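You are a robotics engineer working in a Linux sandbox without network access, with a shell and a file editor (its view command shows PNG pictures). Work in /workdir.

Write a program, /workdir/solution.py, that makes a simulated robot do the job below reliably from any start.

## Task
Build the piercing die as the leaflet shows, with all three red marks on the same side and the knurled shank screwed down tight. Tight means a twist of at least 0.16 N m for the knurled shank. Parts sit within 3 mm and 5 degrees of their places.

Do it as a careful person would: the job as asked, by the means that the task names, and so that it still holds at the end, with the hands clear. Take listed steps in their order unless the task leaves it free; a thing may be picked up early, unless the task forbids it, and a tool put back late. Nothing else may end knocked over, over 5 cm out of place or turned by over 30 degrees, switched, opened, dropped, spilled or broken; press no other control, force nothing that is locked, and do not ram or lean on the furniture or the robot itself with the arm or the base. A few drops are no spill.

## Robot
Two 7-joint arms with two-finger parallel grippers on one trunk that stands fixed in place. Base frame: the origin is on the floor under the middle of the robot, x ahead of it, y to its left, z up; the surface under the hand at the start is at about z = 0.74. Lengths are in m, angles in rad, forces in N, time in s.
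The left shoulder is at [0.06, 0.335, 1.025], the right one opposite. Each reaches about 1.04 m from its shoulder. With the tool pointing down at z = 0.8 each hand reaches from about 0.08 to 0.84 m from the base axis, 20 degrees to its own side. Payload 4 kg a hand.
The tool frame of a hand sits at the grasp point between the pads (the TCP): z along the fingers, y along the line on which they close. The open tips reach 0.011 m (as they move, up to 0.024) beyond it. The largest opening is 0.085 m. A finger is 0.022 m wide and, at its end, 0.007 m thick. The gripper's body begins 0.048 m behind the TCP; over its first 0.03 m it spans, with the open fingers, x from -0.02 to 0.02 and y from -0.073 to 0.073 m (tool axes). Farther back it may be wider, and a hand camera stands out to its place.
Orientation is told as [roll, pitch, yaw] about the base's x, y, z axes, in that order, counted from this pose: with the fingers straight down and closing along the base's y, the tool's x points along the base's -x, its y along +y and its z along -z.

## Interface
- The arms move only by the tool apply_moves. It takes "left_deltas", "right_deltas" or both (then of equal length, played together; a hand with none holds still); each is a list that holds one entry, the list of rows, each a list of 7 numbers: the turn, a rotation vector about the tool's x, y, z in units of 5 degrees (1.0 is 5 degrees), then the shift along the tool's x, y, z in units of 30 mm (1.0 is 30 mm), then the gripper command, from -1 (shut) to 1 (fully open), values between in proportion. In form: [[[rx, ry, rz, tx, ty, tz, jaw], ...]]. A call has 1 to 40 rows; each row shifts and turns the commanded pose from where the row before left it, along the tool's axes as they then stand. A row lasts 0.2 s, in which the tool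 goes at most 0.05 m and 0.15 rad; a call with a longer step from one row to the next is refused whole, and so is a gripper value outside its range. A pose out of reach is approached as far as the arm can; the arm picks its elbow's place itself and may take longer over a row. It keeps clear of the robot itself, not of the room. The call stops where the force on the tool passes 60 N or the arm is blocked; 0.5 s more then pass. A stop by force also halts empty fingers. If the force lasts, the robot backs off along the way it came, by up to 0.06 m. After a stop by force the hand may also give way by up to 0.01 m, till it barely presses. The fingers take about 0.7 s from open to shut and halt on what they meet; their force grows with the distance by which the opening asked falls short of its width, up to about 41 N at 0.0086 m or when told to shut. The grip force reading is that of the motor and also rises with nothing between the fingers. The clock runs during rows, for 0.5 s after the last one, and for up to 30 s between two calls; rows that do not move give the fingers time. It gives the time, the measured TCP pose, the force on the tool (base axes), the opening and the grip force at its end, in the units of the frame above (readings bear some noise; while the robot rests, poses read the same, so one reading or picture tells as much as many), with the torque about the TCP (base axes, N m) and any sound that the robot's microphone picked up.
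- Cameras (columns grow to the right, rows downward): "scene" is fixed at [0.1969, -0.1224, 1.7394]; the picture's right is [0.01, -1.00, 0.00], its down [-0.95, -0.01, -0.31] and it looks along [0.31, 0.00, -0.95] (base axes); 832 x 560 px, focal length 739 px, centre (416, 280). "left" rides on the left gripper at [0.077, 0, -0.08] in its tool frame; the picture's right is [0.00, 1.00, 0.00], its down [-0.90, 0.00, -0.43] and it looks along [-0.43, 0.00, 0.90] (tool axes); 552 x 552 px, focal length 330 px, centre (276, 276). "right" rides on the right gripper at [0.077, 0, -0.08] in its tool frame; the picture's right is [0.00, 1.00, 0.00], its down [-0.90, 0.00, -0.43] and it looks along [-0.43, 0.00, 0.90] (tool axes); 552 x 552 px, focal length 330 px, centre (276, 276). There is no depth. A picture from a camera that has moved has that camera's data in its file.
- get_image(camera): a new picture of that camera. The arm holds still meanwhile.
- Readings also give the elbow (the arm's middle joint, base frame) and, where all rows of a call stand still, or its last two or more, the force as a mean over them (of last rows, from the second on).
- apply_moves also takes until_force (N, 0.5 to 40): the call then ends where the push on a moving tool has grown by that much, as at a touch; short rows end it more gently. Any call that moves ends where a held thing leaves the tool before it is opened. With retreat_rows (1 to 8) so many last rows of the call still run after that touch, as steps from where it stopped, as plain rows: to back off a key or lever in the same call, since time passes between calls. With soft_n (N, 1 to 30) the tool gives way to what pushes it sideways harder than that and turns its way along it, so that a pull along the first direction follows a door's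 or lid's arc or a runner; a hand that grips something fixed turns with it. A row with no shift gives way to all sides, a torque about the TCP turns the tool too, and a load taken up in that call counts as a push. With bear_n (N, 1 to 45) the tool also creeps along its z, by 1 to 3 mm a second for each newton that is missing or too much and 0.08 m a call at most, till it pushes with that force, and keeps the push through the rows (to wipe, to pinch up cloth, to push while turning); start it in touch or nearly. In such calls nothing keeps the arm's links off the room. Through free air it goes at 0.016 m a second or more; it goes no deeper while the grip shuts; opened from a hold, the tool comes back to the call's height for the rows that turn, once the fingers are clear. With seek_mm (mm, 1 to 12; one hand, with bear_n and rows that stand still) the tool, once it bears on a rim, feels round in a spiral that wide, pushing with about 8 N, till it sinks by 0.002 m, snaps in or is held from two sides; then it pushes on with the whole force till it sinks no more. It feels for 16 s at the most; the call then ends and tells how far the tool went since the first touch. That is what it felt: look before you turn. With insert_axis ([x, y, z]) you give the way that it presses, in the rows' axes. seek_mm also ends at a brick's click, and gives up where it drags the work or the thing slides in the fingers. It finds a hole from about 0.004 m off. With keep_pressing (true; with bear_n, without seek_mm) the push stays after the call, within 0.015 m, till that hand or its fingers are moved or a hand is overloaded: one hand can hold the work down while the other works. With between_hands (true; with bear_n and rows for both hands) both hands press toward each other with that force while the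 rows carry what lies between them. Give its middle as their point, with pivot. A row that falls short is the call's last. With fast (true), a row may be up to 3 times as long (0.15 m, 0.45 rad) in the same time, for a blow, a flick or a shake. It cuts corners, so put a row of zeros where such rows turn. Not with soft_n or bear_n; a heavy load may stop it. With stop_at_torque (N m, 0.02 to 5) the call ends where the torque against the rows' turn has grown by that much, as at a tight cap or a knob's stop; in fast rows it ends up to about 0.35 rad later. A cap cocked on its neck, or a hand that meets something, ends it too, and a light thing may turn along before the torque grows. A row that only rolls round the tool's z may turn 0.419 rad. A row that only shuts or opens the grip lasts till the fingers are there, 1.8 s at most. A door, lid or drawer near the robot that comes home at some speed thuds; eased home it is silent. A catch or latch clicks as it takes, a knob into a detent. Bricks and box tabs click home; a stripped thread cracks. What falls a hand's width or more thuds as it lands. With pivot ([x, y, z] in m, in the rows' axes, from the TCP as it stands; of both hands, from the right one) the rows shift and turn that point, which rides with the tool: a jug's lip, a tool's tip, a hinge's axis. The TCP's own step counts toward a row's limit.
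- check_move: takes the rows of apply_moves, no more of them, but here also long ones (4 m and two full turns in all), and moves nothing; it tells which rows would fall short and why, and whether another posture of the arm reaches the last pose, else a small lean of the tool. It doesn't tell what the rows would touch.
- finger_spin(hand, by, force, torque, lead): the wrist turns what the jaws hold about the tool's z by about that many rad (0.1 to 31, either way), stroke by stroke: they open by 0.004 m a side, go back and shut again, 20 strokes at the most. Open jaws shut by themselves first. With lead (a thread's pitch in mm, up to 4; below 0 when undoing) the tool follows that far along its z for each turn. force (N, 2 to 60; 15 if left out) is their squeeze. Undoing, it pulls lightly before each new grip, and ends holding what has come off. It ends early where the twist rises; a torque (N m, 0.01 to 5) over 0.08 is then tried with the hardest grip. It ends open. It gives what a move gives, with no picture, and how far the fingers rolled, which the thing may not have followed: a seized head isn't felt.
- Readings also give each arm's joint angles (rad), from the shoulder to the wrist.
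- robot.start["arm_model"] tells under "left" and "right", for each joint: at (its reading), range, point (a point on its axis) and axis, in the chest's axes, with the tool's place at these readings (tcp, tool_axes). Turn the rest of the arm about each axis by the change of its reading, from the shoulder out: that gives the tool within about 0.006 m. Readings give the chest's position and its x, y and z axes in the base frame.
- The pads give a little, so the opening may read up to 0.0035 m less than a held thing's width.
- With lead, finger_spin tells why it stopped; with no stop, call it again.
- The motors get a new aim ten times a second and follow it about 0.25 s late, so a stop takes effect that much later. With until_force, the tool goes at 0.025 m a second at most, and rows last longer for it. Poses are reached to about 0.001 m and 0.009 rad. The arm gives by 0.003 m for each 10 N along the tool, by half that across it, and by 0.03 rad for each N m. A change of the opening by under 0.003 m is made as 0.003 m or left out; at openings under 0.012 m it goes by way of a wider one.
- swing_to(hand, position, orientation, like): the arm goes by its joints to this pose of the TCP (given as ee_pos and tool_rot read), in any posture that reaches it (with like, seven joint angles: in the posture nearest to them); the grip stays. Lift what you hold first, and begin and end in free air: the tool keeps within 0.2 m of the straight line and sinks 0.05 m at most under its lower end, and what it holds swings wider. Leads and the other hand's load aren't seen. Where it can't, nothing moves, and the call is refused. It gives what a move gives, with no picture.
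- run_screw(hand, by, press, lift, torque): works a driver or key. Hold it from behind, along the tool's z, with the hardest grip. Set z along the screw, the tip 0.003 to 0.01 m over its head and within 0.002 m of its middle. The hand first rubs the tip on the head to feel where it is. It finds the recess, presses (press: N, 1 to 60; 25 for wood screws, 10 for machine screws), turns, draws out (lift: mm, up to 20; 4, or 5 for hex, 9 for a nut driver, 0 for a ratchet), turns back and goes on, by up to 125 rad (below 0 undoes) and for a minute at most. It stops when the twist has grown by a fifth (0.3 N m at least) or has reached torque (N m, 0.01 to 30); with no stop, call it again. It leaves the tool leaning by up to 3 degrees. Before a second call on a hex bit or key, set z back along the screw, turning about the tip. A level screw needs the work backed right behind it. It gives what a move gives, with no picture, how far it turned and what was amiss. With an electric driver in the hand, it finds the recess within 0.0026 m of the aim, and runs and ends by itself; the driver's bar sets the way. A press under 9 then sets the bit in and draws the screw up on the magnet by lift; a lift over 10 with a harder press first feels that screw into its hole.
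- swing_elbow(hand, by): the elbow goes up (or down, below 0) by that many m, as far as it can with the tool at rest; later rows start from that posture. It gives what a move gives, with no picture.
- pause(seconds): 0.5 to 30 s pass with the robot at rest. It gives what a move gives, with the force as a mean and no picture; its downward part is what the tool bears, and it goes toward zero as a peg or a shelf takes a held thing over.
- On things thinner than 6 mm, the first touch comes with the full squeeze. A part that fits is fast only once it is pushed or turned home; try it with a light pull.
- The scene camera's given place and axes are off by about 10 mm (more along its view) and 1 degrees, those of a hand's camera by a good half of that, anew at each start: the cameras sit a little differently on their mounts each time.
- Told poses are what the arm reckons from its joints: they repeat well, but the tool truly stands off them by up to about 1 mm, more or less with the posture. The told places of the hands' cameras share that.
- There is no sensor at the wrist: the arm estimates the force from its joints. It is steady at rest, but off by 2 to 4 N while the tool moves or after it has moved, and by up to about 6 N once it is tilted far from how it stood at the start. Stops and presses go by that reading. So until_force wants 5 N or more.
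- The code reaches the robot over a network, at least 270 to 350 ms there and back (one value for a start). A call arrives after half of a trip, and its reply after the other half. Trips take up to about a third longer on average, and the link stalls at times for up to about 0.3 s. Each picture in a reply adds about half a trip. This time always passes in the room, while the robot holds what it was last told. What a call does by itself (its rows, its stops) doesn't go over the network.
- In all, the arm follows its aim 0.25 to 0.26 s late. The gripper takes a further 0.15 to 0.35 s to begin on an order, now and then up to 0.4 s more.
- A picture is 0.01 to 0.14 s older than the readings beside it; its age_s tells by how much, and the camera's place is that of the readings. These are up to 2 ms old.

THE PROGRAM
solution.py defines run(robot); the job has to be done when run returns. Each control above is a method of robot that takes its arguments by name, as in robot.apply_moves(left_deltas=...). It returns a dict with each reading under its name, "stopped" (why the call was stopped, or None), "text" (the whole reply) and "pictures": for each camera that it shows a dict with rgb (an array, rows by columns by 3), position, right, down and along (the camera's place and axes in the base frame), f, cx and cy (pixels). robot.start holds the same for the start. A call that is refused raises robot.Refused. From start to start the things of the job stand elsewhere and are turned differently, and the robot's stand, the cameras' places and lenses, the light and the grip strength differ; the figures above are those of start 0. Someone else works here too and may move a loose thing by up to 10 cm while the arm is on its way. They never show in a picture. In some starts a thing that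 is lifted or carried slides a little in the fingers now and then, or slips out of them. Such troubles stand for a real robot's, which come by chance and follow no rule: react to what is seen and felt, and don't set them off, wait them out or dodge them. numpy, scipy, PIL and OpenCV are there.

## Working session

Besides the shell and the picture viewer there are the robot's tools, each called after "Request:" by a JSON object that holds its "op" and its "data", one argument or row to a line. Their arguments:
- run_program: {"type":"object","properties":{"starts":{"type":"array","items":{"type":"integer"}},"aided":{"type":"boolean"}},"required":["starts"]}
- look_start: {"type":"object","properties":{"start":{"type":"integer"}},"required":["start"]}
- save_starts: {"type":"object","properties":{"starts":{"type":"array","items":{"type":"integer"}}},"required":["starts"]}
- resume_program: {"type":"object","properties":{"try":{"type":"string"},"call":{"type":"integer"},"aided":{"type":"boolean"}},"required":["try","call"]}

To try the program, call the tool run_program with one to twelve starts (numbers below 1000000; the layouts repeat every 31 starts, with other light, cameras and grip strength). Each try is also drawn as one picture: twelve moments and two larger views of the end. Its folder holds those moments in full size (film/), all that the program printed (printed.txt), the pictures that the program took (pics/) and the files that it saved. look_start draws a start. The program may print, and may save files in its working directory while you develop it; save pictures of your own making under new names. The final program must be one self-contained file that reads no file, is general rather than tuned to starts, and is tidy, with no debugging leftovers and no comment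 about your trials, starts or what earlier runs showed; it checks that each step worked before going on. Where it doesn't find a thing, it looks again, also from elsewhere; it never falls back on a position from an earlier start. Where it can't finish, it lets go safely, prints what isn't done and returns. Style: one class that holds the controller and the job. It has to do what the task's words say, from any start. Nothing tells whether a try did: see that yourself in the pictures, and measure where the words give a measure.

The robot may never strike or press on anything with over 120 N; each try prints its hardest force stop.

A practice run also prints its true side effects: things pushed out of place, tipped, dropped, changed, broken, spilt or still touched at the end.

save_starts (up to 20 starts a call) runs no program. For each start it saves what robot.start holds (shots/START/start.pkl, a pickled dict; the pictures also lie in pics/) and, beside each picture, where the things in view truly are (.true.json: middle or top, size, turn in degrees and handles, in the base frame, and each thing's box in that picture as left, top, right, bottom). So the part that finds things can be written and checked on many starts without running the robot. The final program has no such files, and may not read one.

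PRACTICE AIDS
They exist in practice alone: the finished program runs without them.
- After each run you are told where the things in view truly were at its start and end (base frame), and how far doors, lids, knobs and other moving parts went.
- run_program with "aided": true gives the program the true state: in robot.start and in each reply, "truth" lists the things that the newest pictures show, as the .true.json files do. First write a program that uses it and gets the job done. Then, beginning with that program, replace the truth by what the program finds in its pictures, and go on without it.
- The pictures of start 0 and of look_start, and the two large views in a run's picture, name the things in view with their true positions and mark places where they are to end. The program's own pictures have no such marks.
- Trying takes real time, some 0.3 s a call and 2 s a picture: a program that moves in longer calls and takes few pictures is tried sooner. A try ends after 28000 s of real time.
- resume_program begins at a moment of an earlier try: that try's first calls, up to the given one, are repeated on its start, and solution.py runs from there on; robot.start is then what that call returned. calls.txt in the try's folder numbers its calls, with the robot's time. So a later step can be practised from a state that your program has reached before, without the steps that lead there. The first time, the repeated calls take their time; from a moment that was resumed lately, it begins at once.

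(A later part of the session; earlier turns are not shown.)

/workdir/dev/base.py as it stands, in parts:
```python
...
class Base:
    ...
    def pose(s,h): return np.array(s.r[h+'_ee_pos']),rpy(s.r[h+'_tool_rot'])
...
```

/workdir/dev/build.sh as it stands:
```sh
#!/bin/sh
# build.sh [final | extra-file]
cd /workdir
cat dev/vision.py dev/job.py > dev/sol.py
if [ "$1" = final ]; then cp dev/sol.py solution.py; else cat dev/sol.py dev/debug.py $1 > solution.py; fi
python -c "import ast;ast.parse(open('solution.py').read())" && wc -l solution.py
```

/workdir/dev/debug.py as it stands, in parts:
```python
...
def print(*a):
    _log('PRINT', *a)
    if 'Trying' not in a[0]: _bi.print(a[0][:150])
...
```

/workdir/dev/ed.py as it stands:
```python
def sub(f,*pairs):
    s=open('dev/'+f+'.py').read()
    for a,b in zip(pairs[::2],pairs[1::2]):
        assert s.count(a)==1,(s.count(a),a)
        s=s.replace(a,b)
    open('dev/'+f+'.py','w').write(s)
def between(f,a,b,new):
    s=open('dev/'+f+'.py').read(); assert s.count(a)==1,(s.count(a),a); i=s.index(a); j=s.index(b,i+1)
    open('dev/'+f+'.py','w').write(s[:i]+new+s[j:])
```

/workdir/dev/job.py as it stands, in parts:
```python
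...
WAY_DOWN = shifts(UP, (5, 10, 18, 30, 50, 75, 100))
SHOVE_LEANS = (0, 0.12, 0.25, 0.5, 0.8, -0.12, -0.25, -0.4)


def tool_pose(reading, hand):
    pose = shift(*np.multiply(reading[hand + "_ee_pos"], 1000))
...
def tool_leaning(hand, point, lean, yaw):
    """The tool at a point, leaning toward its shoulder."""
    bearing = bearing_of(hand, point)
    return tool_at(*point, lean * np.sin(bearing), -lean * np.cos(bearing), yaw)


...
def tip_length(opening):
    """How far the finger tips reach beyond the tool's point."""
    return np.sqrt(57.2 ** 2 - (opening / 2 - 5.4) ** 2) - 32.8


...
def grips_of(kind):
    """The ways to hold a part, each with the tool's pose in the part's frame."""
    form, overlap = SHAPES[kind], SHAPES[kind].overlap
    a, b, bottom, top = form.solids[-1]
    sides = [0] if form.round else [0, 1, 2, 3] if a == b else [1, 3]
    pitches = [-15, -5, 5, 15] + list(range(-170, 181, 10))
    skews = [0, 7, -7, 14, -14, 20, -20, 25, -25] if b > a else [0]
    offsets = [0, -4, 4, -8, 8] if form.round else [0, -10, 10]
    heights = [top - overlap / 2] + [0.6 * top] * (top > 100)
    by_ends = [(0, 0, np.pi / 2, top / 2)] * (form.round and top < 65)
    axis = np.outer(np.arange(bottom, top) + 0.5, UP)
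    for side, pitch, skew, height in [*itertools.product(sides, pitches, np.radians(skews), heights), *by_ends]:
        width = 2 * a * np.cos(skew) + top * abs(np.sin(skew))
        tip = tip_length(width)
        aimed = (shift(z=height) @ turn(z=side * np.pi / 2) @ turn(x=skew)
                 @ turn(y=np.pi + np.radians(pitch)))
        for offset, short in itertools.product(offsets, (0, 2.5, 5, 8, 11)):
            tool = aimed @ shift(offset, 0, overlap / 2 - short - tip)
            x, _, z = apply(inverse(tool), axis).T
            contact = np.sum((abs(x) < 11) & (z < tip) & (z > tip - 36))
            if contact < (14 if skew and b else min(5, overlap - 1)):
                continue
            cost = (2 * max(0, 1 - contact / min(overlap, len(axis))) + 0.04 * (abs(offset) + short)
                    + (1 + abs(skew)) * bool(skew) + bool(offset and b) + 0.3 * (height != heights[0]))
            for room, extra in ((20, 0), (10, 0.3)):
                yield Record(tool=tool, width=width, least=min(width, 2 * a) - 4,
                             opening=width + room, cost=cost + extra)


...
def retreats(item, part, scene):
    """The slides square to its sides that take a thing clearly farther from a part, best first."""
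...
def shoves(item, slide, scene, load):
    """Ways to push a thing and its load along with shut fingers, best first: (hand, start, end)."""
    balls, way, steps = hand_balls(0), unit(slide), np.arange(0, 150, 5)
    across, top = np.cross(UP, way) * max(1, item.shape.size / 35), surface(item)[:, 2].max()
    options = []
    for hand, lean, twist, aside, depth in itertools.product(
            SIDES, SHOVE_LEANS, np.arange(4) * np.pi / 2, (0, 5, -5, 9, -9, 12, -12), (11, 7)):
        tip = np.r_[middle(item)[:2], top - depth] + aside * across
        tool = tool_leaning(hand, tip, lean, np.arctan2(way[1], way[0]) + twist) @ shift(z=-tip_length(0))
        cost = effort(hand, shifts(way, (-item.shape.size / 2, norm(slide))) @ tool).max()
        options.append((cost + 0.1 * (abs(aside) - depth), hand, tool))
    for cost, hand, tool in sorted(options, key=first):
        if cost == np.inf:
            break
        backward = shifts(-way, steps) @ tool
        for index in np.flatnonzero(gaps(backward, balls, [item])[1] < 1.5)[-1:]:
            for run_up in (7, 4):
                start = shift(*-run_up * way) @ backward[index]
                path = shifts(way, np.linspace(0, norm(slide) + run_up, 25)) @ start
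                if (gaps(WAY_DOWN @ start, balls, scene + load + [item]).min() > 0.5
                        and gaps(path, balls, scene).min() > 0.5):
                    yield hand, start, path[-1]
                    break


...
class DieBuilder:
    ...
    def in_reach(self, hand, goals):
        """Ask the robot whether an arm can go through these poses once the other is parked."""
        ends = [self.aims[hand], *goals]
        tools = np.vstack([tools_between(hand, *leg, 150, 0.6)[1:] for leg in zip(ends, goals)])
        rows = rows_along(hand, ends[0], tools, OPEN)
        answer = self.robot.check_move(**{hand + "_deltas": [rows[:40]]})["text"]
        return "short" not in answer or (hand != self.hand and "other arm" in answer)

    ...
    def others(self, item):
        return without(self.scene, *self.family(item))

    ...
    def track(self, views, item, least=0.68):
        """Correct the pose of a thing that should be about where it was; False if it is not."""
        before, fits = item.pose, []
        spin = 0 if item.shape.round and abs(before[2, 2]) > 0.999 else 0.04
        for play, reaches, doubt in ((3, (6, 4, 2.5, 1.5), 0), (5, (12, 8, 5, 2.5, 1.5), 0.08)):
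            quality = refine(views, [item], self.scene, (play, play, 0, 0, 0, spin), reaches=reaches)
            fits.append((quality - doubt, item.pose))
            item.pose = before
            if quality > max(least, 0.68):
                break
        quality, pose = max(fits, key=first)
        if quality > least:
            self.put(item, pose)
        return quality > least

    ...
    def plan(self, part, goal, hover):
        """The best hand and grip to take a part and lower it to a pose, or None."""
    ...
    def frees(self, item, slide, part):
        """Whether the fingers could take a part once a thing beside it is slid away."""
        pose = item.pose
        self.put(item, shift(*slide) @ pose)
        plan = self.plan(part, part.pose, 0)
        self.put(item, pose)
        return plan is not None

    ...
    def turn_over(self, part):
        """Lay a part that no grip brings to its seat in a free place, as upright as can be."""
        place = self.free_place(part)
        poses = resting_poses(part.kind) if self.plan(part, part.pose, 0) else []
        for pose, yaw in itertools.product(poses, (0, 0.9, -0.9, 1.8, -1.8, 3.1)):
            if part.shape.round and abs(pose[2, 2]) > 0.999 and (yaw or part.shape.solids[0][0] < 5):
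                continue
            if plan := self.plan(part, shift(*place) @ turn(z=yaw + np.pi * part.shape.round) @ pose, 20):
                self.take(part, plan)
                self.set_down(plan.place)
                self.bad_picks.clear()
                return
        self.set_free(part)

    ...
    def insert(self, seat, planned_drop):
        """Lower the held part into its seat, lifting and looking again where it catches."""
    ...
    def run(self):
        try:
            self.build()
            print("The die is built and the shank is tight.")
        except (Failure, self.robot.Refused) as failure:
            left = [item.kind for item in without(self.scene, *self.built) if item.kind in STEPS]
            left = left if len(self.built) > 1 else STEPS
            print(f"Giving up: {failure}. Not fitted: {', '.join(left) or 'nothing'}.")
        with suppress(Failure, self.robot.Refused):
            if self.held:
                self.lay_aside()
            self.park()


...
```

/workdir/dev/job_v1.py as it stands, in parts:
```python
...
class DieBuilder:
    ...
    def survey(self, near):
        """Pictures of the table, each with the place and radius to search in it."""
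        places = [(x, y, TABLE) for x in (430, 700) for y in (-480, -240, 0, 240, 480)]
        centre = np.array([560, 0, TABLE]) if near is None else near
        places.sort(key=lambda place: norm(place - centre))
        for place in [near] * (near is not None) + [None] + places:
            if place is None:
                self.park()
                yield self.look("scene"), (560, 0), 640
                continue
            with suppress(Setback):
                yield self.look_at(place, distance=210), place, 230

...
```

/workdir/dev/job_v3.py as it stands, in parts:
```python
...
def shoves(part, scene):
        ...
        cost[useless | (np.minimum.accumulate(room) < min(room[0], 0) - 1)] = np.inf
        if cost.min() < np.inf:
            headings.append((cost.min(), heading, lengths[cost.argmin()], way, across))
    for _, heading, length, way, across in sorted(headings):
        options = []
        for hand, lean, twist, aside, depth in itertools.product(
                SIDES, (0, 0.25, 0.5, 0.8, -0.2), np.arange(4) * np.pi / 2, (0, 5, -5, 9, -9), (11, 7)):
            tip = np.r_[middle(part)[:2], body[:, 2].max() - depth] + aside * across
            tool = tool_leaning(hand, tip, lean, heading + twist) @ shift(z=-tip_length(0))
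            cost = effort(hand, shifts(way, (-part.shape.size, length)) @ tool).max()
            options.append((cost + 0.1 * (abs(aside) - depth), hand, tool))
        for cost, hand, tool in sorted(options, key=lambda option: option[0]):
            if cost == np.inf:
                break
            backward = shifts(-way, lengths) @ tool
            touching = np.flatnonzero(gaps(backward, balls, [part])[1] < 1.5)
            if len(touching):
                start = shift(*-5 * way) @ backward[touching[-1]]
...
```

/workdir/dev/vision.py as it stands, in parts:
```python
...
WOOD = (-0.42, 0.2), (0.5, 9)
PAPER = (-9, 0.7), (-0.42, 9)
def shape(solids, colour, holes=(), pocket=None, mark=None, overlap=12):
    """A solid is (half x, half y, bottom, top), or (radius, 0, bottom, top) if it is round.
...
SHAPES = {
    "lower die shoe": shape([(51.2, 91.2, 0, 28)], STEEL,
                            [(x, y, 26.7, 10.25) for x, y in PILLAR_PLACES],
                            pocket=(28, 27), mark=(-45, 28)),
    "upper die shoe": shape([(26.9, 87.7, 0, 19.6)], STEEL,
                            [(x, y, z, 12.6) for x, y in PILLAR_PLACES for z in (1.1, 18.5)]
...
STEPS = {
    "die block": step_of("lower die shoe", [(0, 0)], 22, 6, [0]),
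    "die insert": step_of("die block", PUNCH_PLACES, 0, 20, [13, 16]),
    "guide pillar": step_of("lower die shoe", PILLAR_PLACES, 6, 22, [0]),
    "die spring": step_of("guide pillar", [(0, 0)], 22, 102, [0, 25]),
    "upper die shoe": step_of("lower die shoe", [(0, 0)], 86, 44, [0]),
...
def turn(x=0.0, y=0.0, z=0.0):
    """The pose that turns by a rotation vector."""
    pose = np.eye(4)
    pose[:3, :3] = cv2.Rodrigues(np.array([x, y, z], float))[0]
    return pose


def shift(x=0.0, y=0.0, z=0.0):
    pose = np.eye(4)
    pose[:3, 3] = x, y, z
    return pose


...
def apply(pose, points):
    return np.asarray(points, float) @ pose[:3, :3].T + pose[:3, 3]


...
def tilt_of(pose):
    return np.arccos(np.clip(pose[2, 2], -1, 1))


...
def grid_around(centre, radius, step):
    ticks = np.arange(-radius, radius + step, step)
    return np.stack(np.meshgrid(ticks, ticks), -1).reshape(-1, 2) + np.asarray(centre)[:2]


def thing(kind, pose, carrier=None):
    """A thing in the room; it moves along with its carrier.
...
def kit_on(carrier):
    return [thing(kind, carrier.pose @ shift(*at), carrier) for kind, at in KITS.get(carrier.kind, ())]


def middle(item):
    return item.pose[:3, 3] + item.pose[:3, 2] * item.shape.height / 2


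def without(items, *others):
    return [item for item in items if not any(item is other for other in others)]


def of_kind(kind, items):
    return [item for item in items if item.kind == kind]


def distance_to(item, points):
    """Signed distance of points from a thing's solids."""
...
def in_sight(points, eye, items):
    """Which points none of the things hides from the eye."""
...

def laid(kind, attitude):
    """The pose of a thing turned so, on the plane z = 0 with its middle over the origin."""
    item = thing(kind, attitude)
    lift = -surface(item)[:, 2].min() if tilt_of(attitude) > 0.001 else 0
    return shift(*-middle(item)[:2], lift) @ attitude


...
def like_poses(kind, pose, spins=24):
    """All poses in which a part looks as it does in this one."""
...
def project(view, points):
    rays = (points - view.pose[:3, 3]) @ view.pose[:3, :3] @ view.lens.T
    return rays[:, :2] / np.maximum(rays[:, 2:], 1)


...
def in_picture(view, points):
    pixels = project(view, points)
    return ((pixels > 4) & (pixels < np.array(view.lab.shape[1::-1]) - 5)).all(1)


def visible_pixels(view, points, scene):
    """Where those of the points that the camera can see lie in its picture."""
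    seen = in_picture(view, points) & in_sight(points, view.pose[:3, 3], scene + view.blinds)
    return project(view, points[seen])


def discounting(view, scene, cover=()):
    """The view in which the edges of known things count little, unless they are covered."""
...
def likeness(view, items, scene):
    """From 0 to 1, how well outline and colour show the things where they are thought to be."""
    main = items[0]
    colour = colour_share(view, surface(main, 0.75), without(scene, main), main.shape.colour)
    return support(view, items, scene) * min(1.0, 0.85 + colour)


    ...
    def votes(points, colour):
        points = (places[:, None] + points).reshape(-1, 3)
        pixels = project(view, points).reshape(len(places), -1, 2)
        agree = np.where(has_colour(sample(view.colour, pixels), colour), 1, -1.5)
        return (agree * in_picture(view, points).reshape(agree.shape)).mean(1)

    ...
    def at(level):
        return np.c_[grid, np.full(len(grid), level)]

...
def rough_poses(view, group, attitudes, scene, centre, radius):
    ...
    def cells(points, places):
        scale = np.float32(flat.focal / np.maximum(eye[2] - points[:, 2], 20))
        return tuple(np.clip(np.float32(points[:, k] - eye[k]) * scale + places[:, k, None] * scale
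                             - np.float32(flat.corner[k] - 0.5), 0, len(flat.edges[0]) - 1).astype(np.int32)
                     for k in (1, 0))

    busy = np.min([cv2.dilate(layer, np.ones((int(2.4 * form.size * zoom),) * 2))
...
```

```bash
cd /workdir; cat > dev/unused.py <<'E'
import ast,re,collections
s=open('dev/sol.py').read(); t=ast.parse(s)
names=collections.Counter(re.findall(r'[A-Za-z_]\w*',s))
for n in ast.walk(t):
    if isinstance(n,(ast.FunctionDef,ast.ClassDef)) and names[n.name]<2: print('unused',n.name)
    if isinstance(n,ast.FunctionDef):
        loads={x.id for x in ast.walk(n) if isinstance(x,ast.Name) and isinstance(x.ctx,ast.Load)}
        st={x.id for x in ast.walk(n) if isinstance(x,ast.Name) and isinstance(x.ctx,ast.Store)}|{a.arg for a in n.args.args}
        u=st-loads-{'_','self'}
        if u: print(n.name,u)
for n in t.body:
    if isinstance(n,ast.Assign):
        for x in ast.walk(n.targets[0]):
            if isinstance(x,ast.Name) and names[x.id]<2: print('unused const',x.id)
E
sh dev/build.sh; python dev/unused.py; grep -n '#' dev/sol.py | grep -v -- '-----'; awk 'length>105 {print FILENAME": "FNR": "$0}' dev/vision.py dev/job.py
```

```text
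1836 solution.py
unused __init__
27:# Least and most of log(red / blue) and of lightness, both relative to the table's.
76:# How the kit is laid out: kind and foot in the frame of the board.
95:# The leaflet's steps in their order.
725:                if small and abs(pose[2, 2]) < 0.9 and view is views[-1]:  # it may still have been rolling
908:    if part.kind == "upper die shoe":  # it pushes its light rest along
1686:                    if part.kind == "upper die shoe":  # the bushes will centre it
dev/vision.py: 537:     best = [max((thing(item.kind, face @ turn(z=angle)) for angle in angles), key=merit) for face in faces]
dev/vision.py: 558:         scores = np.minimum(votes(apply(turn(z=yaw), paper), PAPER), votes(apply(turn(z=yaw), wood), WOOD))
dev/vision.py: 625:         for pillar in [item for item in of_kind("guide pillar", scene) if item.last_held is not None][:1]:
dev/vision.py: 627:             levels += [(pillar.pose[2, 3] + share * pillar.shape.height, grid[near]) for share in (0.7, 1)]
dev/vision.py: 642:                              - np.float32(flat.corner[k] - 0.5), 0, len(flat.edges[0]) - 1).astype(np.int32)
dev/vision.py: 651:         spins = 1 if form.round and abs(attitude[2, 2]) > 0.999 else np.clip(3 * form.size // step, 24, 72)
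dev/vision.py: 704:             shares = [likeness(discounting(view, scene, items), items, scene + items) for view in some_views]
dev/vision.py: 725:                 if small and abs(pose[2, 2]) < 0.9 and view is views[-1]:  # it may still have been rolling
dev/job.py: 127:         costs = np.where(room.min(0) > 0.5, costs[usable] + 0.06 * np.maximum(6 - room, 0).sum(0), np.inf)
dev/job.py: 145:     for side, pitch, skew, height in [*itertools.product(sides, pitches, np.radians(skews), heights), *by_ends]:
dev/job.py: 165:     ways = np.array([shift(*way) for way in grid_around((0, 0), radius, radius / 5) if norm(way) <= radius])
dev/job.py: 210:         tool = tool_leaning(hand, tip, lean, np.arctan2(way[1], way[0]) + twist) @ shift(z=-tip_length(0))
dev/job.py: 441:                 seen = in_picture(view, grid) & in_sight(grid, view.pose[:3, 3], self.scene + view.blinds)
dev/job.py: 530:             if item.doubted and not (item.carrier and any(self.track([view], item, 0.85) for view in views)):
dev/job.py: 558:         self.scene += loose + [part for item in loose for part in kit_on(item)] + [leaflet] * bool(leaflet)
dev/job.py: 615:             if place is not None and self.in_reach(hand, [lifts[0] @ pick, pick, lifts[1] @ place, place]):
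dev/job.py: 728:                 moves += [(0 if self.frees(item, slide, part) else self.chance.uniform(0.9, 2), item, slide)
dev/job.py: 742:             if plan := self.plan(part, shift(*place) @ turn(z=yaw + np.pi * part.shape.round) @ pose, 20):
dev/job.py: 758:             for sag, swing in itertools.product((-3, 0, 3, 6, 10), (0, -0.1, 0.1, -0.25, 0.25, -0.5, 0.5)):
dev/job.py: 770:             goal = min(like_poses(part.kind, goal, 1), key=lambda pose: tilt_of(inverse(pose) @ part.pose))
```

```bash
cd /workdir; cp dev/job.py dev/job_v5.py; cp dev/vision.py dev/vision_v5.py; cat > dev/e.py <<'E'
import sys; sys.path.insert(0,'dev')
from ed import *
sub('vision',
'''    best = [max((thing(item.kind, face @ turn(z=angle)) for angle in angles), key=merit) for face in faces]
''','''    best = [max((thing(item.kind, face @ turn(z=angle)) for angle in angles), key=merit)
            for face in faces]
''',
'''        scores = np.minimum(votes(apply(turn(z=yaw), paper), PAPER), votes(apply(turn(z=yaw), wood), WOOD))
        fits.append((scores.max(), shift(*places[scores.argmax()]) @ turn(z=yaw) @ stand))
''','''        spin = turn(z=yaw)
        scores = np.minimum(votes(apply(spin, paper), PAPER), votes(apply(spin, wood), WOOD))
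        fits.append((scores.max(), shift(*places[scores.argmax()]) @ spin @ stand))
''',
'''        for pillar in [item for item in of_kind("guide pillar", scene) if item.last_held is not None][:1]:
            near = distance_to(pillar, at(middle(pillar)[2])) < 100
            levels += [(pillar.pose[2, 3] + share * pillar.shape.height, grid[near]) for share in (0.7, 1)]
''','''        pillars = [item for item in of_kind("guide pillar", scene) if item.last_held is not None]
        for pillar in pillars[:1]:
            near = grid[distance_to(pillar, at(middle(pillar)[2])) < 100]
            levels += [(pillar.pose[2, 3] + share * pillar.shape.height, near) for share in (0.7, 1)]
''',
'''        return tuple(np.clip(np.float32(points[:, k] - eye[k]) * scale + places[:, k, None] * scale
                             - np.float32(flat.corner[k] - 0.5), 0, len(flat.edges[0]) - 1).astype(np.int32)
                     for k in (1, 0))
''','''        pixels = (np.float32(points[:, k] - eye[k]) * scale + places[:, k, None] * scale
                  - np.float32(flat.corner[k] - 0.5) for k in (1, 0))
        return tuple(np.clip(axis, 0, len(flat.edges[0]) - 1).astype(np.int32) for axis in pixels)
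''',
'''        spins = 1 if form.round and abs(attitude[2, 2]) > 0.999 else np.clip(3 * form.size // step, 24, 72)
''','''        spins = 1 if is_on_end(kind, attitude) else np.clip(3 * form.size // step, 24, 72)
''',
'''def laid(kind, attitude):
''','''def is_on_end(kind, pose):
    """Whether a thing is round and stands so that its turn about the vertical does not show."""
    return SHAPES[kind].round and abs(pose[2, 2]) > 0.999


def laid(kind, attitude):
''',
'''            shares = [likeness(discounting(view, scene, items), items, scene + items) for view in some_views]
''','''            shares = [likeness(discounting(view, scene, items), items, scene + items)
                      for view in some_views]
''',
'''                if small and abs(pose[2, 2]) < 0.9 and view is views[-1]:  # it may still have been rolling
''','''                may_roll = small and abs(pose[2, 2]) < 0.9
                if may_roll and view is views[-1]:
''')
sub('job',
'''        costs = np.where(room.min(0) > 0.5, costs[usable] + 0.06 * np.maximum(6 - room, 0).sum(0), np.inf)
''','''        crowding = 0.06 * np.maximum(6 - room, 0).sum(0)
        costs = np.where(room.min(0) > 0.5, costs[usable] + crowding, np.inf)
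''',
'''    by_ends = [(0, 0, np.pi / 2, top / 2)] * (form.round and top < 65)
''','''    by_sides = list(itertools.product(sides, pitches, np.radians(skews), heights))
    by_ends = [(0, 0, np.pi / 2, top / 2)] * (form.round and top < 65)
''',
'''in [*itertools.product(sides, pitches, np.radians(skews), heights), *by_ends]:
''','''in by_sides + by_ends:
''',
'''    ways = np.array([shift(*way) for way in grid_around((0, 0), radius, radius / 5) if norm(way) <= radius])
''','''    grid = grid_around((0, 0), radius, radius / 5)
    ways = np.array([shift(*way) for way in grid if norm(way) <= radius])
''',
'''        tool = tool_leaning(hand, tip, lean, np.arctan2(way[1], way[0]) + twist) @ shift(z=-tip_length(0))
''','''        tool = tool_leaning(hand, tip, lean, heading + twist) @ shift(z=-tip_length(0))
''',
'''    options = []
    for hand, lean, twist, aside, depth in''','''    heading, options = np.arctan2(way[1], way[0]), []
    for hand, lean, twist, aside, depth in''',
'''                seen = in_picture(view, grid) & in_sight(grid, view.pose[:3, 3], self.scene + view.blinds)
                chance[seen & (distance < 200)] *= 0.1
''','''                chance[is_visible(view, grid, self.scene) & (distance < 200)] *= 0.1
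''',
'''            if item.doubted and not (item.carrier and any(self.track([view], item, 0.85) for view in views)):
''','''            if item.doubted and item.carrier:
                item.doubted = not any(self.track([view], item, 0.85) for view in views)
            if item.doubted:
''',
'''        self.scene += loose + [part for item in loose for part in kit_on(item)] + [leaflet] * bool(leaflet)
''','''        self.scene += loose + [part for item in loose for part in kit_on(item)]
        if leaflet:
            self.scene.append(leaflet)
''',
'''            if place is not None and self.in_reach(hand, [lifts[0] @ pick, pick, lifts[1] @ place, place]):
''','''            if place is None:
                continue
            if self.in_reach(hand, [lifts[0] @ pick, pick, lifts[1] @ place, place]):
''',
'''                moves += [(0 if self.frees(item, slide, part) else self.chance.uniform(0.9, 2), item, slide)
                          for slide in retreats(item, part, self.others(item))]
''','''                for slide in retreats(item, part, self.others(item)):
                    rank = 0 if self.frees(item, slide, part) else self.chance.uniform(0.9, 2)
                    moves.append((rank, item, slide))
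''',
'''            if part.shape.round and abs(pose[2, 2]) > 0.999 and (yaw or part.shape.solids[0][0] < 5):
                continue
            if plan := self.plan(part, shift(*place) @ turn(z=yaw + np.pi * part.shape.round) @ pose, 20):
''','''            if is_on_end(part.kind, pose) and (yaw or part.shape.solids[0][0] < 5):
                continue
            goal = shift(*place) @ turn(z=yaw + np.pi * part.shape.round) @ pose
            if plan := self.plan(part, goal, 20):
''',
'''            for sag, swing in itertools.product((-3, 0, 3, 6, 10), (0, -0.1, 0.1, -0.25, 0.25, -0.5, 0.5)):
''','''            for sag, swing in itertools.product(SAGS_IN_GRIP, SWINGS_IN_GRIP):
''',
'''SHOVE_LEANS = (0, 0.12, 0.25, 0.5, 0.8, -0.12, -0.25, -0.4)
''','''SHOVE_LEANS = (0, 0.12, 0.25, 0.5, 0.8, -0.12, -0.25, -0.4)
SAGS_IN_GRIP = (-3, 0, 3, 6, 10)
SWINGS_IN_GRIP = (0, -0.1, 0.1, -0.25, 0.25, -0.5, 0.5)
''',
'''            goal = min(like_poses(part.kind, goal, 1), key=lambda pose: tilt_of(inverse(pose) @ part.pose))
''','''            goal = min(like_poses(part.kind, goal, 1),
                       key=lambda pose: tilt_of(inverse(pose) @ part.pose))
''',
'''        spin = 0 if item.shape.round and abs(before[2, 2]) > 0.999 else 0.04
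''','''        spin = 0 if is_on_end(item.kind, before) else 0.04
''',
'''            left = [item.kind for item in without(self.scene, *self.built) if item.kind in STEPS]
            left = left if len(self.built) > 1 else STEPS
            print(f"Giving up: {failure}. Not fitted: {', '.join(left) or 'nothing'}.")
''','''            loose = without(self.scene, *self.built)
            left = [kind for kind in STEPS if of_kind(kind, loose) or not of_kind(kind, self.built)]
            print(f"Giving up: {failure}. Steps not done: {', '.join(left) or 'none'}.")
''')
sub('vision',
'''def visible_pixels(view, points, scene):
    """Where those of the points that the camera can see lie in its picture."""
    seen = in_picture(view, points) & in_sight(points, view.pose[:3, 3], scene + view.blinds)
    return project(view, points[seen])
''','''def is_visible(view, points, scene):
    return in_picture(view, points) & in_sight(points, view.pose[:3, 3], scene + view.blinds)


def visible_pixels(view, points, scene):
    """Where those of the points that the camera can see lie in its picture."""
    return project(view, points[is_visible(view, points, scene)])
''')
E
python dev/e.py && sh dev/build.sh && python dev/unused.py; awk 'length>105 {print FILENAME": "FNR": "$0}' dev/vision.py dev/job.py; grep -n "0.999" dev/sol.py; cat dev/tv.py | head -40
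```

```text
1862 solution.py
unused __init__
318:    return SHAPES[kind].round and abs(pose[2, 2]) > 0.999
import sys,pickle,glob,time,json; sys.path.insert(0,'dev')
from sol import *
CAM=shift(77,-1,-78.6); CAM[:3,:3]=Rotation.from_matrix(np.c_[[0,1,0],[-.9026,0,-.4305],[-.4305,0,.9026]]).as_matrix()
def loadv(f,mount=np.eye(4),w=None):
    d=pickle.load(open(f,'rb')); (k,p),=d['pictures'].items()
    v=make_view(p,mount); v.rgb=p['rgb']; v.truth=d.get('truth')
    if k!='scene':
        v.tool=v.told@inverse(CAM); v.blinds=finger_blinds(v.tool,d['state'][k+'_width']*1e3 if 'state' in d else 85)
    return v
def draw(v,items,scene=None,sc=1):
    im=cv2.resize(v.rgb[...,::-1].copy(),None,fx=sc,fy=sc,interpolation=cv2.INTER_CUBIC)
    for it in items:
        P,_,_=outline(it,v.pose[:3,3],list(scene or items)+v.blinds)
        for u in (project(v,P)+.5)*sc:
            if abs(u).max()<5000: cv2.circle(im,(int(u[0]),int(u[1])),0 if sc<2 else 1,(0,255,0),-1)
    return im
def mont(ims,cols,out='dev/a.png'):
    ims=list(ims)
    while len(ims)%cols: ims.append(ims[0]*0)
    cv2.imwrite(out,np.vstack([np.hstack(ims[i:i+cols]) for i in range(0,len(ims),cols)]))
def lev(z): return lambda g: np.full(len(g),z)
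def truth0(s): return json.load(open(f'shots/{s%31}/pics/000_scene.true.json'))['things']
import copy,os,functools
@functools.lru_cache(4)
def trace(run):
    T=pickle.load(open(f'runs/{run}/trace.pkl','rb')); return T
class Fake:
    class Refused(Exception): pass
    def __init__(s,st): s.start=st
    def check_move(s,**k): return {'text':'ok'}
def at(run,i):
    """job state just before picture i, and its view"""
    T=trace(run); name,kw,r,st=T[i]; cam=kw['camera']
    f=sorted((f for f in glob.glob(f'runs/{run}/pics/*.png') if '/000_' not in f),key=lambda f:int(os.path.basename(f).split('_')[0]))[pics(run).index(i)]
    p=dict(r['pictures'][cam]); p['rgb']=cv2.imread(f)[...,::-1].copy()
    j=DieBuilder(Fake(T[0][2])); vars(j).update(copy.deepcopy(st))
    for it in j.scene: it.shape=SHAPES[it.kind]; vars(it).setdefault('doubted',False); vars(it).setdefault('likely',[]); vars(it).setdefault('home',it.pose); vars(it).setdefault('last_held',None)
    j.robot.get_image=lambda camera:{'pictures':{camera:p}}
    v=j.look('scene' if cam=='scene' else None); v.rgb=p['rgb']; v.truth=r.get('truth')
    return j,v
```

Request:
{"op": "run_program", "data": {
  "starts": [62,63,64,65,66,67,68,69,70,71],
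  "aided": false
}}

```text
start 62: the program ran to its end; ended at 728 s after 263 calls; force stops 0; side effects: none; picture: runs/025_start62/film.png
truly, at the start (base frame, m): guide pillar middle [0.497, 0.197, 0.806], turned -100.0 degrees; die spring middle [0.473, 0.067, 0.789], turned -100.0 degrees; guide bush middle [0.43, 0.209, 0.774], turned -100.0 degrees; guide pillar middle [0.486, 0.138, 0.806], turned -100.0 degrees; die spring middle [0.406, 0.079, 0.789], turned -100.0 degrees; guide bush middle [0.418, 0.142, 0.774], turned -100.0 degrees; die block middle [0.461, -0.261, 0.774], turned -97.0 degrees; die insert middle [0.528, -0.255, 0.774], turned -97.0 degrees; piercing punch middle [0.576, -0.26, 0.77], turned -97.0 degrees; die insert middle [0.522, -0.302, 0.774], turned -97.0 degrees; piercing punch middle [0.57, -0.308, 0.77], turned -97.0 degrees; die insert middle [0.516, -0.35, 0.774], turned -97.0 degrees; piercing punch middle [0.564, -0.356, 0.77], turned -97.0 degrees; upper die shoe middle [0.666, -0.05, 0.77], turned -113.0 degrees; knurled shank middle [0.511, -0.51, 0.769], turned 22.0 degrees; pillar board middle [0.451, 0.134, 0.75], turned -100.0 degrees
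truly, at the end (base frame, m): guide pillar middle [0.53, -0.166, 0.808], turned -135.0 degrees; guide bush middle [0.53, -0.166, 0.842], turned -134.0 degrees; guide pillar middle [0.53, -0.034, 0.808], turned -106.0 degrees; die spring middle [0.53, -0.166, 0.797], turned -135.0 degrees; guide bush middle [0.53, -0.034, 0.842], turned -120.0 degrees; die block middle [0.53, -0.1, 0.772], turned -90.0 degrees; piercing punch middle [0.538, -0.115, 0.83], turned -73.0 degrees; die insert middle [0.513, -0.1, 0.772], turned -105.0 degrees; upper die shoe middle [0.53, -0.1, 0.836], turned -90.0 degrees; knurled shank middle [0.53, -0.1, 0.867], turned 57.0 degrees; punch board middle [0.503, -0.322, 0.752], turned -97.0 degrees; pillar board middle [0.451, 0.134, 0.75], turned -100.0 degrees
The die is built and the shank is tight.

start 63: the program ran to its end; ended at 918 s after 324 calls; force stops 0; side effects: none; picture: runs/025_start63/film.png
truly, at the start (base frame, m): guide pillar middle [0.536, 0.444, 0.806], turned -69.0 degrees; die spring middle [0.583, 0.321, 0.789], turned -69.0 degrees; guide bush middle [0.473, 0.42, 0.774], turned -69.0 degrees; guide pillar middle [0.557, 0.388, 0.806], turned -69.0 degrees; die spring middle [0.519, 0.297, 0.789], turned -69.0 degrees; guide bush middle [0.496, 0.357, 0.774], turned -69.0 degrees; die block middle [0.533, -0.08, 0.774], turned -87.0 degrees; die insert middle [0.598, -0.061, 0.774], turned -87.0 degrees; piercing punch middle [0.646, -0.058, 0.77], turned -87.0 degrees; die insert middle [0.601, -0.109, 0.774], turned -87.0 degrees; piercing punch middle [0.648, -0.106, 0.77], turned -87.0 degrees; die insert middle [0.603, -0.157, 0.774], turned -87.0 degrees; piercing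 punch middle [0.651, -0.154, 0.77], turned -87.0 degrees; upper die shoe middle [0.72, 0.183, 0.77], turned -88.0 degrees; knurled shank middle [0.442, -0.25, 0.762], turned 124.0 degrees; punch board middle [0.586, -0.132, 0.752], turned -87.0 degrees
truly, at the end (base frame, m): guide pillar middle [0.58, 0.034, 0.808], turned -105.0 degrees; die spring middle [0.579, 0.167, 0.797], turned -89.0 degrees; guide bush middle [0.58, 0.034, 0.842], turned -104.0 degrees; guide pillar middle [0.58, 0.166, 0.808], turned -93.0 degrees; die spring middle [0.58, 0.034, 0.797], turned -91.0 degrees; guide bush middle [0.579, 0.166, 0.842], turned -95.0 degrees; die block middle [0.58, 0.1, 0.772], turned -90.0 degrees; die insert middle [0.589, 0.114, 0.772], turned -46.0 degrees; upper die shoe middle [0.579, 0.1, 0.836], turned -90.0 degrees; knurled shank middle [0.579, 0.1, 0.867], turned 142.0 degrees; pillar board middle [0.529, 0.367, 0.75], turned -69.0 degrees
The die is built and the shank is tight.

start 64: the program ran to its end; ended at 643 s after 188 calls; force stops 0; side effects: none; picture: runs/025_start64/film.png
truly, at the start (base frame, m): guide pillar middle [0.742, 0.189, 0.806], turned -123.0 degrees; die spring middle [0.67, 0.078, 0.789], turned -123.0 degrees; guide bush middle [0.685, 0.226, 0.774], turned -123.0 degrees; guide pillar middle [0.709, 0.139, 0.806], turned -123.0 degrees; die spring middle [0.613, 0.115, 0.789], turned -123.0 degrees; guide bush middle [0.648, 0.169, 0.774], turned -123.0 degrees; die block middle [0.456, -0.304, 0.774], turned -75.0 degrees; die insert middle [0.516, -0.273, 0.774], turned -75.0 degrees; piercing punch middle [0.562, -0.26, 0.77], turned -75.0 degrees; die insert middle [0.528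, -0.319, 0.774], turned -75.0 degrees; piercing punch middle [0.574, -0.307, 0.77], turned -75.0 degrees; die insert middle [0.541, -0.366, 0.774], turned -75.0 degrees; piercing punch middle [0.587, -0.353, 0.77], turned -75.0 degrees; upper die shoe middle [0.721, -0.1, 0.77], turned -93.0 degrees; knurled shank middle [0.765, -0.392, 0.769], turned -11.0 degrees; punch board middle [0.518, -0.345, 0.752], turned -75.0 degrees
truly, at the end (base frame, m): guide pillar middle [0.742, 0.189, 0.806], turned -123.0 degrees; die spring middle [0.67, 0.078, 0.789], turned -123.0 degrees; guide bush middle [0.685, 0.226, 0.774], turned -123.0 degrees; guide pillar middle [0.709, 0.139, 0.806], turned -123.0 degrees; die spring middle [0.613, 0.115, 0.789], turned -123.0 degrees; guide bush middle [0.648, 0.169, 0.774], turned -123.0 degrees; die block middle [0.456, -0.304, 0.774], turned -75.0 degrees; die insert middle [0.516, -0.273, 0.774], turned -75.0 degrees; piercing punch middle [0.562, -0.26, 0.77], turned -75.0 degrees; die insert middle [0.528, -0.319, 0.774], turned -75.0 degrees; piercing punch middle [0.574, -0.307, 0.77], turned -75.0 degrees; die insert middle [0.541, -0.366, 0.774], turned -75.0 degrees; piercing punch middle [0.587, -0.353, 0.77], turned -75.0 degrees; upper die shoe middle [0.721, -0.1, 0.77], turned -93.0 degrees; knurled shank middle [0.765, -0.392, 0.769], turned -11.0 degrees; punch board middle [0.518, -0.345, 0.752], turned -75.0 degrees
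Giving up: the lower die shoe is nowhere to be seen. Steps not done: die block, die insert, guide pillar, die spring, upper die shoe, guide bush, pier

start 65: the program ran to its end; ended at 1040 s after 305 calls; force stops 0; side effects: none; picture: runs/025_start65/film.png
truly, at the start (base frame, m): guide pillar middle [0.571, 0.342, 0.806], turned -64.0 degrees; die spring middle [0.628, 0.223, 0.789], turned -64.0 degrees; guide bush middle [0.51, 0.313, 0.774], turned -64.0 degrees; guide pillar middle [0.597, 0.288, 0.806], turned -64.0 degrees; die spring middle [0.567, 0.194, 0.789], turned -64.0 degrees; guide bush middle [0.539, 0.251, 0.774], turned -64.0 degrees; die block middle [0.631, -0.204, 0.774], turned -83.0 degrees; die insert middle [0.694, -0.181, 0.774], turned -83.0 degrees; piercing punch middle [0.742, -0.174, 0.77], turned -83.0 degrees; die insert middle [0.7, -0.228, 0.774], turned -83.0 degrees; piercing punch middle [0.748, -0.222, 0.77], turned -83.0 degrees; die insert middle [0.707, -0.276, 0.774], turned -83.0 degrees; piercing punch middle [0.754, -0.27, 0.77], turned -83.0 degrees; upper die shoe middle [0.801, -0.01, 0.77], turned -101.0 degrees; knurled shank middle [0.55, -0.281, 0.769], turned -85.0 degrees; pillar board middle [0.571, 0.264, 0.75], turned -64.0 degrees
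truly, at the end (base frame, m): guide pillar middle [0.63, -0.066, 0.808], turned -91.0 degrees; die spring middle [0.63, 0.066, 0.797], turned -89.0 degrees; guide bush middle [0.63, -0.066, 0.842], turned -90.0 degrees; guide pillar middle [0.63, 0.066, 0.808], turned -89.0 degrees; die spring middle [0.63, -0.067, 0.797], turned -76.0 degrees; guide bush middle [0.63, 0.066, 0.842], turned -90.0 degrees; die block middle [0.63, 0.0, 0.772], turned -90.0 degrees; die insert middle [0.638, -0.014, 0.772], turned -60.0 degrees; piercing punch middle [0.638, -0.014, 0.83], turned -59.0 degrees; die insert middle [0.613, 0.0, 0.772], turned -90.0 degrees; piercing punch middle [0.612, 0.0, 0.83], turned -94.0 degrees; die insert middle [0.638, 0.015, 0.772], turned -30.0 degrees; upper die shoe middle [0.63, 0.0, 0.836], turned -90.0 degrees; knurled shank middle [0.63, 0.0, 0.867], turned -64.0 degrees; pillar board middle [0.571, 0.264, 0.75], turned -64.0 degrees; punch board middle [0.687, -0.252, 0.752], turned -83.0 degrees
The die is built and the shank is tight.

start 66: the program ran to its end; ended at 712 s after 260 calls; force stops 0; side effects: none; picture: runs/025_start66/film.png
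truly, at the start (base frame, m): guide pillar middle [0.574, 0.262, 0.806], turned -82.0 degrees; die spring middle [0.593, 0.131, 0.789], turned -82.0 degrees; guide bush middle [0.507, 0.252, 0.774], turned -82.0 degrees; guide pillar middle [0.583, 0.202, 0.806], turned -82.0 degrees; die spring middle [0.526, 0.121, 0.789], turned -82.0 degrees; guide bush middle [0.516, 0.185, 0.774], turned -82.0 degrees; die block middle [0.519, -0.218, 0.774], turned -86.0 degrees; die insert middle [0.584, -0.198, 0.774], turned -86.0 degrees; piercing punch middle [0.632, -0.195, 0.77], turned -86.0 degrees; die insert middle [0.587, -0.246, 0.774], turned -86.0 degrees; piercing punch middle [0.635, -0.243, 0.77], turned -86.0 degrees; die insert middle [0.591, -0.294, 0.774], turned -86.0 degrees; piercing punch middle [0.639, -0.291, 0.77], turned -86.0 degrees; upper die shoe middle [0.682, -0.026, 0.77], turned -96.0 degrees; knurled shank middle [0.476, -0.439, 0.769], turned -115.0 degrees; punch board middle [0.573, -0.269, 0.752], turned -86.0 degrees
truly, at the end (base frame, m): guide pillar middle [0.53, -0.116, 0.808], turned -121.0 degrees; die spring middle [0.53, 0.016, 0.797], turned -97.0 degrees; guide bush middle [0.53, -0.116, 0.842], turned -120.0 degrees; guide pillar middle [0.53, 0.016, 0.808], turned -107.0 degrees; die spring middle [0.529, -0.116, 0.797], turned -90.0 degrees; guide bush middle [0.53, 0.016, 0.842], turned -90.0 degrees; die block middle [0.53, -0.05, 0.772], turned -90.0 degrees; piercing punch middle [0.539, -0.064, 0.83], turned -72.0 degrees; die insert middle [0.513, -0.05, 0.772], turned -90.0 degrees; upper die shoe middle [0.53, -0.05, 0.836], turned -90.0 degrees; knurled shank middle [0.53, -0.05, 0.867], turned -70.0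 degrees; punch board middle [0.573, -0.269, 0.752], turned -86.0 degrees; pillar board middle [0.55, 0.187, 0.75], turned -82.0 degrees
The die is built and the shank is tight.

start 67: the program ran to its end; ended at 834 s after 275 calls; force stops 0; side effects: none; picture: runs/025_start67/film.png
truly, at the start (base frame, m): guide pillar middle [0.603, 0.199, 0.806], turned -77.0 degrees; die spring middle [0.632, 0.07, 0.789], turned -77.0 degrees; guide bush middle [0.537, 0.184, 0.774], turned -77.0 degrees; guide pillar middle [0.617, 0.14, 0.806], turned -77.0 degrees; die spring middle [0.566, 0.055, 0.789], turned -77.0 degrees; guide bush middle [0.552, 0.117, 0.774], turned -77.0 degrees; die block middle [0.607, -0.329, 0.774], turned -72.0 degrees; die insert middle [0.665, -0.294, 0.774], turned -72.0 degrees; piercing punch middle [0.711, -0.279, 0.77], turned -72.0 degrees; die insert middle [0.68, -0.339, 0.774], turned -72.0 degrees; piercing punch middle [0.726, -0.324, 0.77], turned -72.0 degrees; die insert middle [0.695, -0.385, 0.774], turned -72.0 degrees; piercing punch middle [0.741, -0.37, 0.77], turned -72.0 degrees; upper die shoe middle [0.69, -0.122, 0.77], turned -92.0 degrees; knurled shank middle [0.437, -0.255, 0.769], turned 54.0 degrees; pillar board middle [0.586, 0.123, 0.75], turned -77.0 degrees
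truly, at the end (base frame, m): guide pillar middle [0.58, -0.166, 0.808], turned -103.0 degrees; die spring middle [0.58, -0.034, 0.797], turned -75.0 degrees; guide bush middle [0.581, -0.166, 0.842], turned -103.0 degrees; guide pillar middle [0.58, -0.034, 0.808], turned -90.0 degrees; die spring middle [0.58, -0.166, 0.797], turned -105.0 degrees; guide bush middle [0.58, -0.034, 0.842], turned -89.0 degrees; die block middle [0.58, -0.1, 0.772], turned -90.0 degrees; die insert middle [0.563, -0.1, 0.772], turned -77.0 degrees; piercing punch middle [0.563, -0.1, 0.83], turned -77.0 degrees; upper die shoe middle [0.58, -0.1, 0.836], turned -89.0 degrees; knurled shank middle [0.58, -0.1, 0.867], turned 57.0 degrees; punch board middle [0.672, -0.365, 0.752], turned -72.0 degrees
The die is built and the shank is tight.

start 68: the program ran to its end; ended at 759 s after 262 calls; force stops 0; side effects: none; picture: runs/025_start68/film.png
truly, at the start (base frame, m): guide pillar middle [0.666, 0.406, 0.806], turned -88.0 degrees; die spring middle [0.672, 0.274, 0.789], turned -88.0 degrees; guide bush middle [0.598, 0.403, 0.774], turned -88.0 degrees; guide pillar middle [0.669, 0.346, 0.806], turned -88.0 degrees; die spring middle [0.604, 0.271, 0.789], turned -88.0 degrees; guide bush middle [0.601, 0.335, 0.774], turned -88.0 degrees; die block middle [0.645, -0.073, 0.774], turned -96.0 degrees; die insert middle [0.712, -0.065, 0.774], turned -96.0 degrees; piercing punch middle [0.76, -0.07, 0.77], turned -96.0 degrees; die insert middle [0.707, -0.113, 0.774], turned -96.0 degrees; piercing punch middle [0.755, -0.118, 0.77], turned -96.0 degrees; die insert middle [0.702, -0.16, 0.774], turned -96.0 degrees; piercing punch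 middle [0.75, -0.165, 0.77], turned -96.0 degrees; upper die shoe middle [0.838, 0.12, 0.77], turned -98.0 degrees; knurled shank middle [0.857, -0.021, 0.769], turned -104.0 degrees; pillar board middle [0.635, 0.335, 0.75], turned -88.0 degrees
truly, at the end (base frame, m): guide pillar middle [0.68, 0.034, 0.808], turned -121.0 degrees; die spring middle [0.68, 0.166, 0.797], turned -90.0 degrees; guide bush middle [0.68, 0.034, 0.842], turned -119.0 degrees; guide pillar middle [0.68, 0.166, 0.808], turned -105.0 degrees; die spring middle [0.68, 0.033, 0.797], turned -104.0 degrees; guide bush middle [0.679, 0.165, 0.842], turned -106.0 degrees; die block middle [0.68, 0.1, 0.772], turned -90.0 degrees; upper die shoe middle [0.68, 0.099, 0.836], turned -89.0 degrees; knurled shank middle [0.68, 0.099, 0.867], turned -87.0 degrees; pillar board middle [0.635, 0.335, 0.75], turned -88.0 degrees
The die is built and the shank is tight.

start 69: the program ran to its end; ended at 755 s after 260 calls; force stops 0; side effects: none; picture: runs/025_start69/film.png
truly, at the start (base frame, m): guide pillar middle [0.763, 0.256, 0.806], turned -97.0 degrees; die spring middle [0.747, 0.125, 0.789], turned -97.0 degrees; guide bush middle [0.696, 0.264, 0.774], turned -97.0 degrees; guide pillar middle [0.756, 0.197, 0.806], turned -97.0 degrees; die spring middle [0.68, 0.133, 0.789], turned -97.0 degrees; guide bush middle [0.688, 0.197, 0.774], turned -97.0 degrees; die block middle [0.641, -0.21, 0.774], turned -93.0 degrees; die insert middle [0.707, -0.198, 0.774], turned -93.0 degrees; piercing punch middle [0.755, -0.201, 0.77], turned -93.0 degrees; die insert middle [0.705, -0.246, 0.774], turned -93.0 degrees; piercing punch middle [0.753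, -0.249, 0.77], turned -93.0 degrees; die insert middle [0.702, -0.294, 0.774], turned -93.0 degrees; piercing punch middle [0.75, -0.297, 0.77], turned -93.0 degrees; upper die shoe middle [0.754, -0.026, 0.77], turned -96.0 degrees; knurled shank middle [0.412, -0.155, 0.769], turned 126.0 degrees; lower die shoe middle [0.63, -0.05, 0.754], turned -90.0 degrees
truly, at the end (base frame, m): guide pillar middle [0.631, -0.116, 0.808], turned -136.0 degrees; guide bush middle [0.631, -0.117, 0.842], turned -145.0 degrees; guide pillar middle [0.63, 0.016, 0.808], turned -121.0 degrees; guide bush middle [0.629, 0.016, 0.842], turned -118.0 degrees; die block middle [0.63, -0.05, 0.772], turned -90.0 degrees; piercing punch middle [0.639, -0.066, 0.83], turned -70.0 degrees; die insert middle [0.613, -0.05, 0.772], turned -106.0 degrees; piercing punch middle [0.639, -0.036, 0.83], turned -43.0 degrees; upper die shoe middle [0.63, -0.051, 0.836], turned -89.0 degrees; knurled shank middle [0.63, -0.051, 0.867], turned 128.0 degrees; punch board middle [0.688, -0.267, 0.752], turned -93.0 degrees
The die is built and the shank is tight.

start 70: the program ran to its end; ended at 716 s after 255 calls; force stops 0; side effects: none; picture: runs/025_start70/film.png
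truly, at the start (base frame, m): guide pillar middle [0.727, 0.359, 0.806], turned -109.0 degrees; die spring middle [0.683, 0.234, 0.789], turned -109.0 degrees; guide bush middle [0.662, 0.381, 0.774], turned -109.0 degrees; guide pillar middle [0.707, 0.302, 0.806], turned -109.0 degrees; die spring middle [0.619, 0.256, 0.789], turned -109.0 degrees; guide bush middle [0.64, 0.317, 0.774], turned -109.0 degrees; die block middle [0.552, -0.143, 0.774], turned -88.0 degrees; die insert middle [0.617, -0.125, 0.774], turned -88.0 degrees; piercing punch middle [0.665, -0.124, 0.77], turned -88.0 degrees; die insert middle [0.619, -0.173, 0.774], turned -88.0 degrees; piercing punch middle [0.667, -0.172, 0.77], turned -88.0 degrees; die insert middle [0.62, -0.221, 0.774], turned -88.0 degrees; piercing punch middle [0.668, -0.22, 0.77], turned -88.0 degrees; upper die shoe middle [0.729, 0.028, 0.77], turned -73.0 degrees; knurled shank middle [0.542, -0.378, 0.763], turned -114.0 degrees; punch board middle [0.603, -0.196, 0.752], turned -88.0 degrees
truly, at the end (base frame, m): guide pillar middle [0.581, -0.016, 0.808], turned -132.0 degrees; die spring middle [0.58, 0.116, 0.797], turned -134.0 degrees; guide bush middle [0.581, -0.016, 0.842], turned -153.0 degrees; guide pillar middle [0.579, 0.116, 0.808], turned -135.0 degrees; die spring middle [0.58, -0.016, 0.797], turned -137.0 degrees; guide bush middle [0.579, 0.116, 0.842], turned -133.0 degrees; die block middle [0.58, 0.05, 0.772], turned -90.0 degrees; die insert middle [0.563, 0.05, 0.772], turned -105.0 degrees; upper die shoe middle [0.58, 0.05, 0.836], turned -89.0 degrees; knurled shank middle [0.58, 0.05, 0.867], turned -102.0 degrees; pillar board middle [0.672, 0.304, 0.75], turned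 -109.0 degrees; punch board middle [0.603, -0.196, 0.752], turned -88.0 degrees
The die is built and the shank is tight.

start 71: the program ran to its end; ended at 717 s after 258 calls; force stops 0; side effects: none; picture: runs/025_start71/film.png
truly, at the start (base frame, m): guide pillar middle [0.572, 0.23, 0.806], turned -119.0 degrees; die spring middle [0.508, 0.115, 0.789], turned -119.0 degrees; guide bush middle [0.513, 0.263, 0.774], turned -119.0 degrees; guide pillar middle [0.543, 0.178, 0.806], turned -119.0 degrees; die spring middle [0.449, 0.148, 0.789], turned -119.0 degrees; guide bush middle [0.48, 0.204, 0.774], turned -119.0 degrees; die block middle [0.508, -0.215, 0.774], turned -90.0 degrees; die insert middle [0.574, -0.2, 0.774], turned -90.0 degrees; piercing punch middle [0.622, -0.201, 0.77], turned -90.0 degrees; die insert middle [0.574, -0.248, 0.774], turned -90.0 degrees; piercing punch middle [0.622, -0.249, 0.77], turned -90.0 degrees; die insert middle [0.574, -0.296, 0.774], turned -90.0 degrees; piercing punch middle [0.622, -0.297, 0.77], turned -90.0 degrees; upper die shoe middle [0.658, -0.055, 0.77], turned -72.0 degrees; knurled shank middle [0.635, -0.452, 0.769], turned 81.0 degrees; punch board middle [0.558, -0.27, 0.752], turned -90.0 degrees
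truly, at the end (base frame, m): guide pillar middle [0.53, -0.116, 0.808], turned -149.0 degrees; guide bush middle [0.53, -0.116, 0.842], turned -150.0 degrees; guide pillar middle [0.53, 0.016, 0.808], turned -137.0 degrees; die spring middle [0.529, -0.116, 0.797], turned -136.0 degrees; guide bush middle [0.53, 0.017, 0.842], turned -137.0 degrees; die block middle [0.53, -0.05, 0.772], turned -90.0 degrees; piercing punch middle [0.538, -0.064, 0.83], turned -83.0 degrees; upper die shoe middle [0.53, -0.049, 0.836], turned -90.0 degrees; knurled shank middle [0.53, -0.049, 0.867], turned 130.0 degrees; punch board middle [0.558, -0.27, 0.752], turned -90.0 degrees; pillar board middle [0.508, 0.186, 0.75], turned -119.0 degrees
The die is built and the shank is tight.
```

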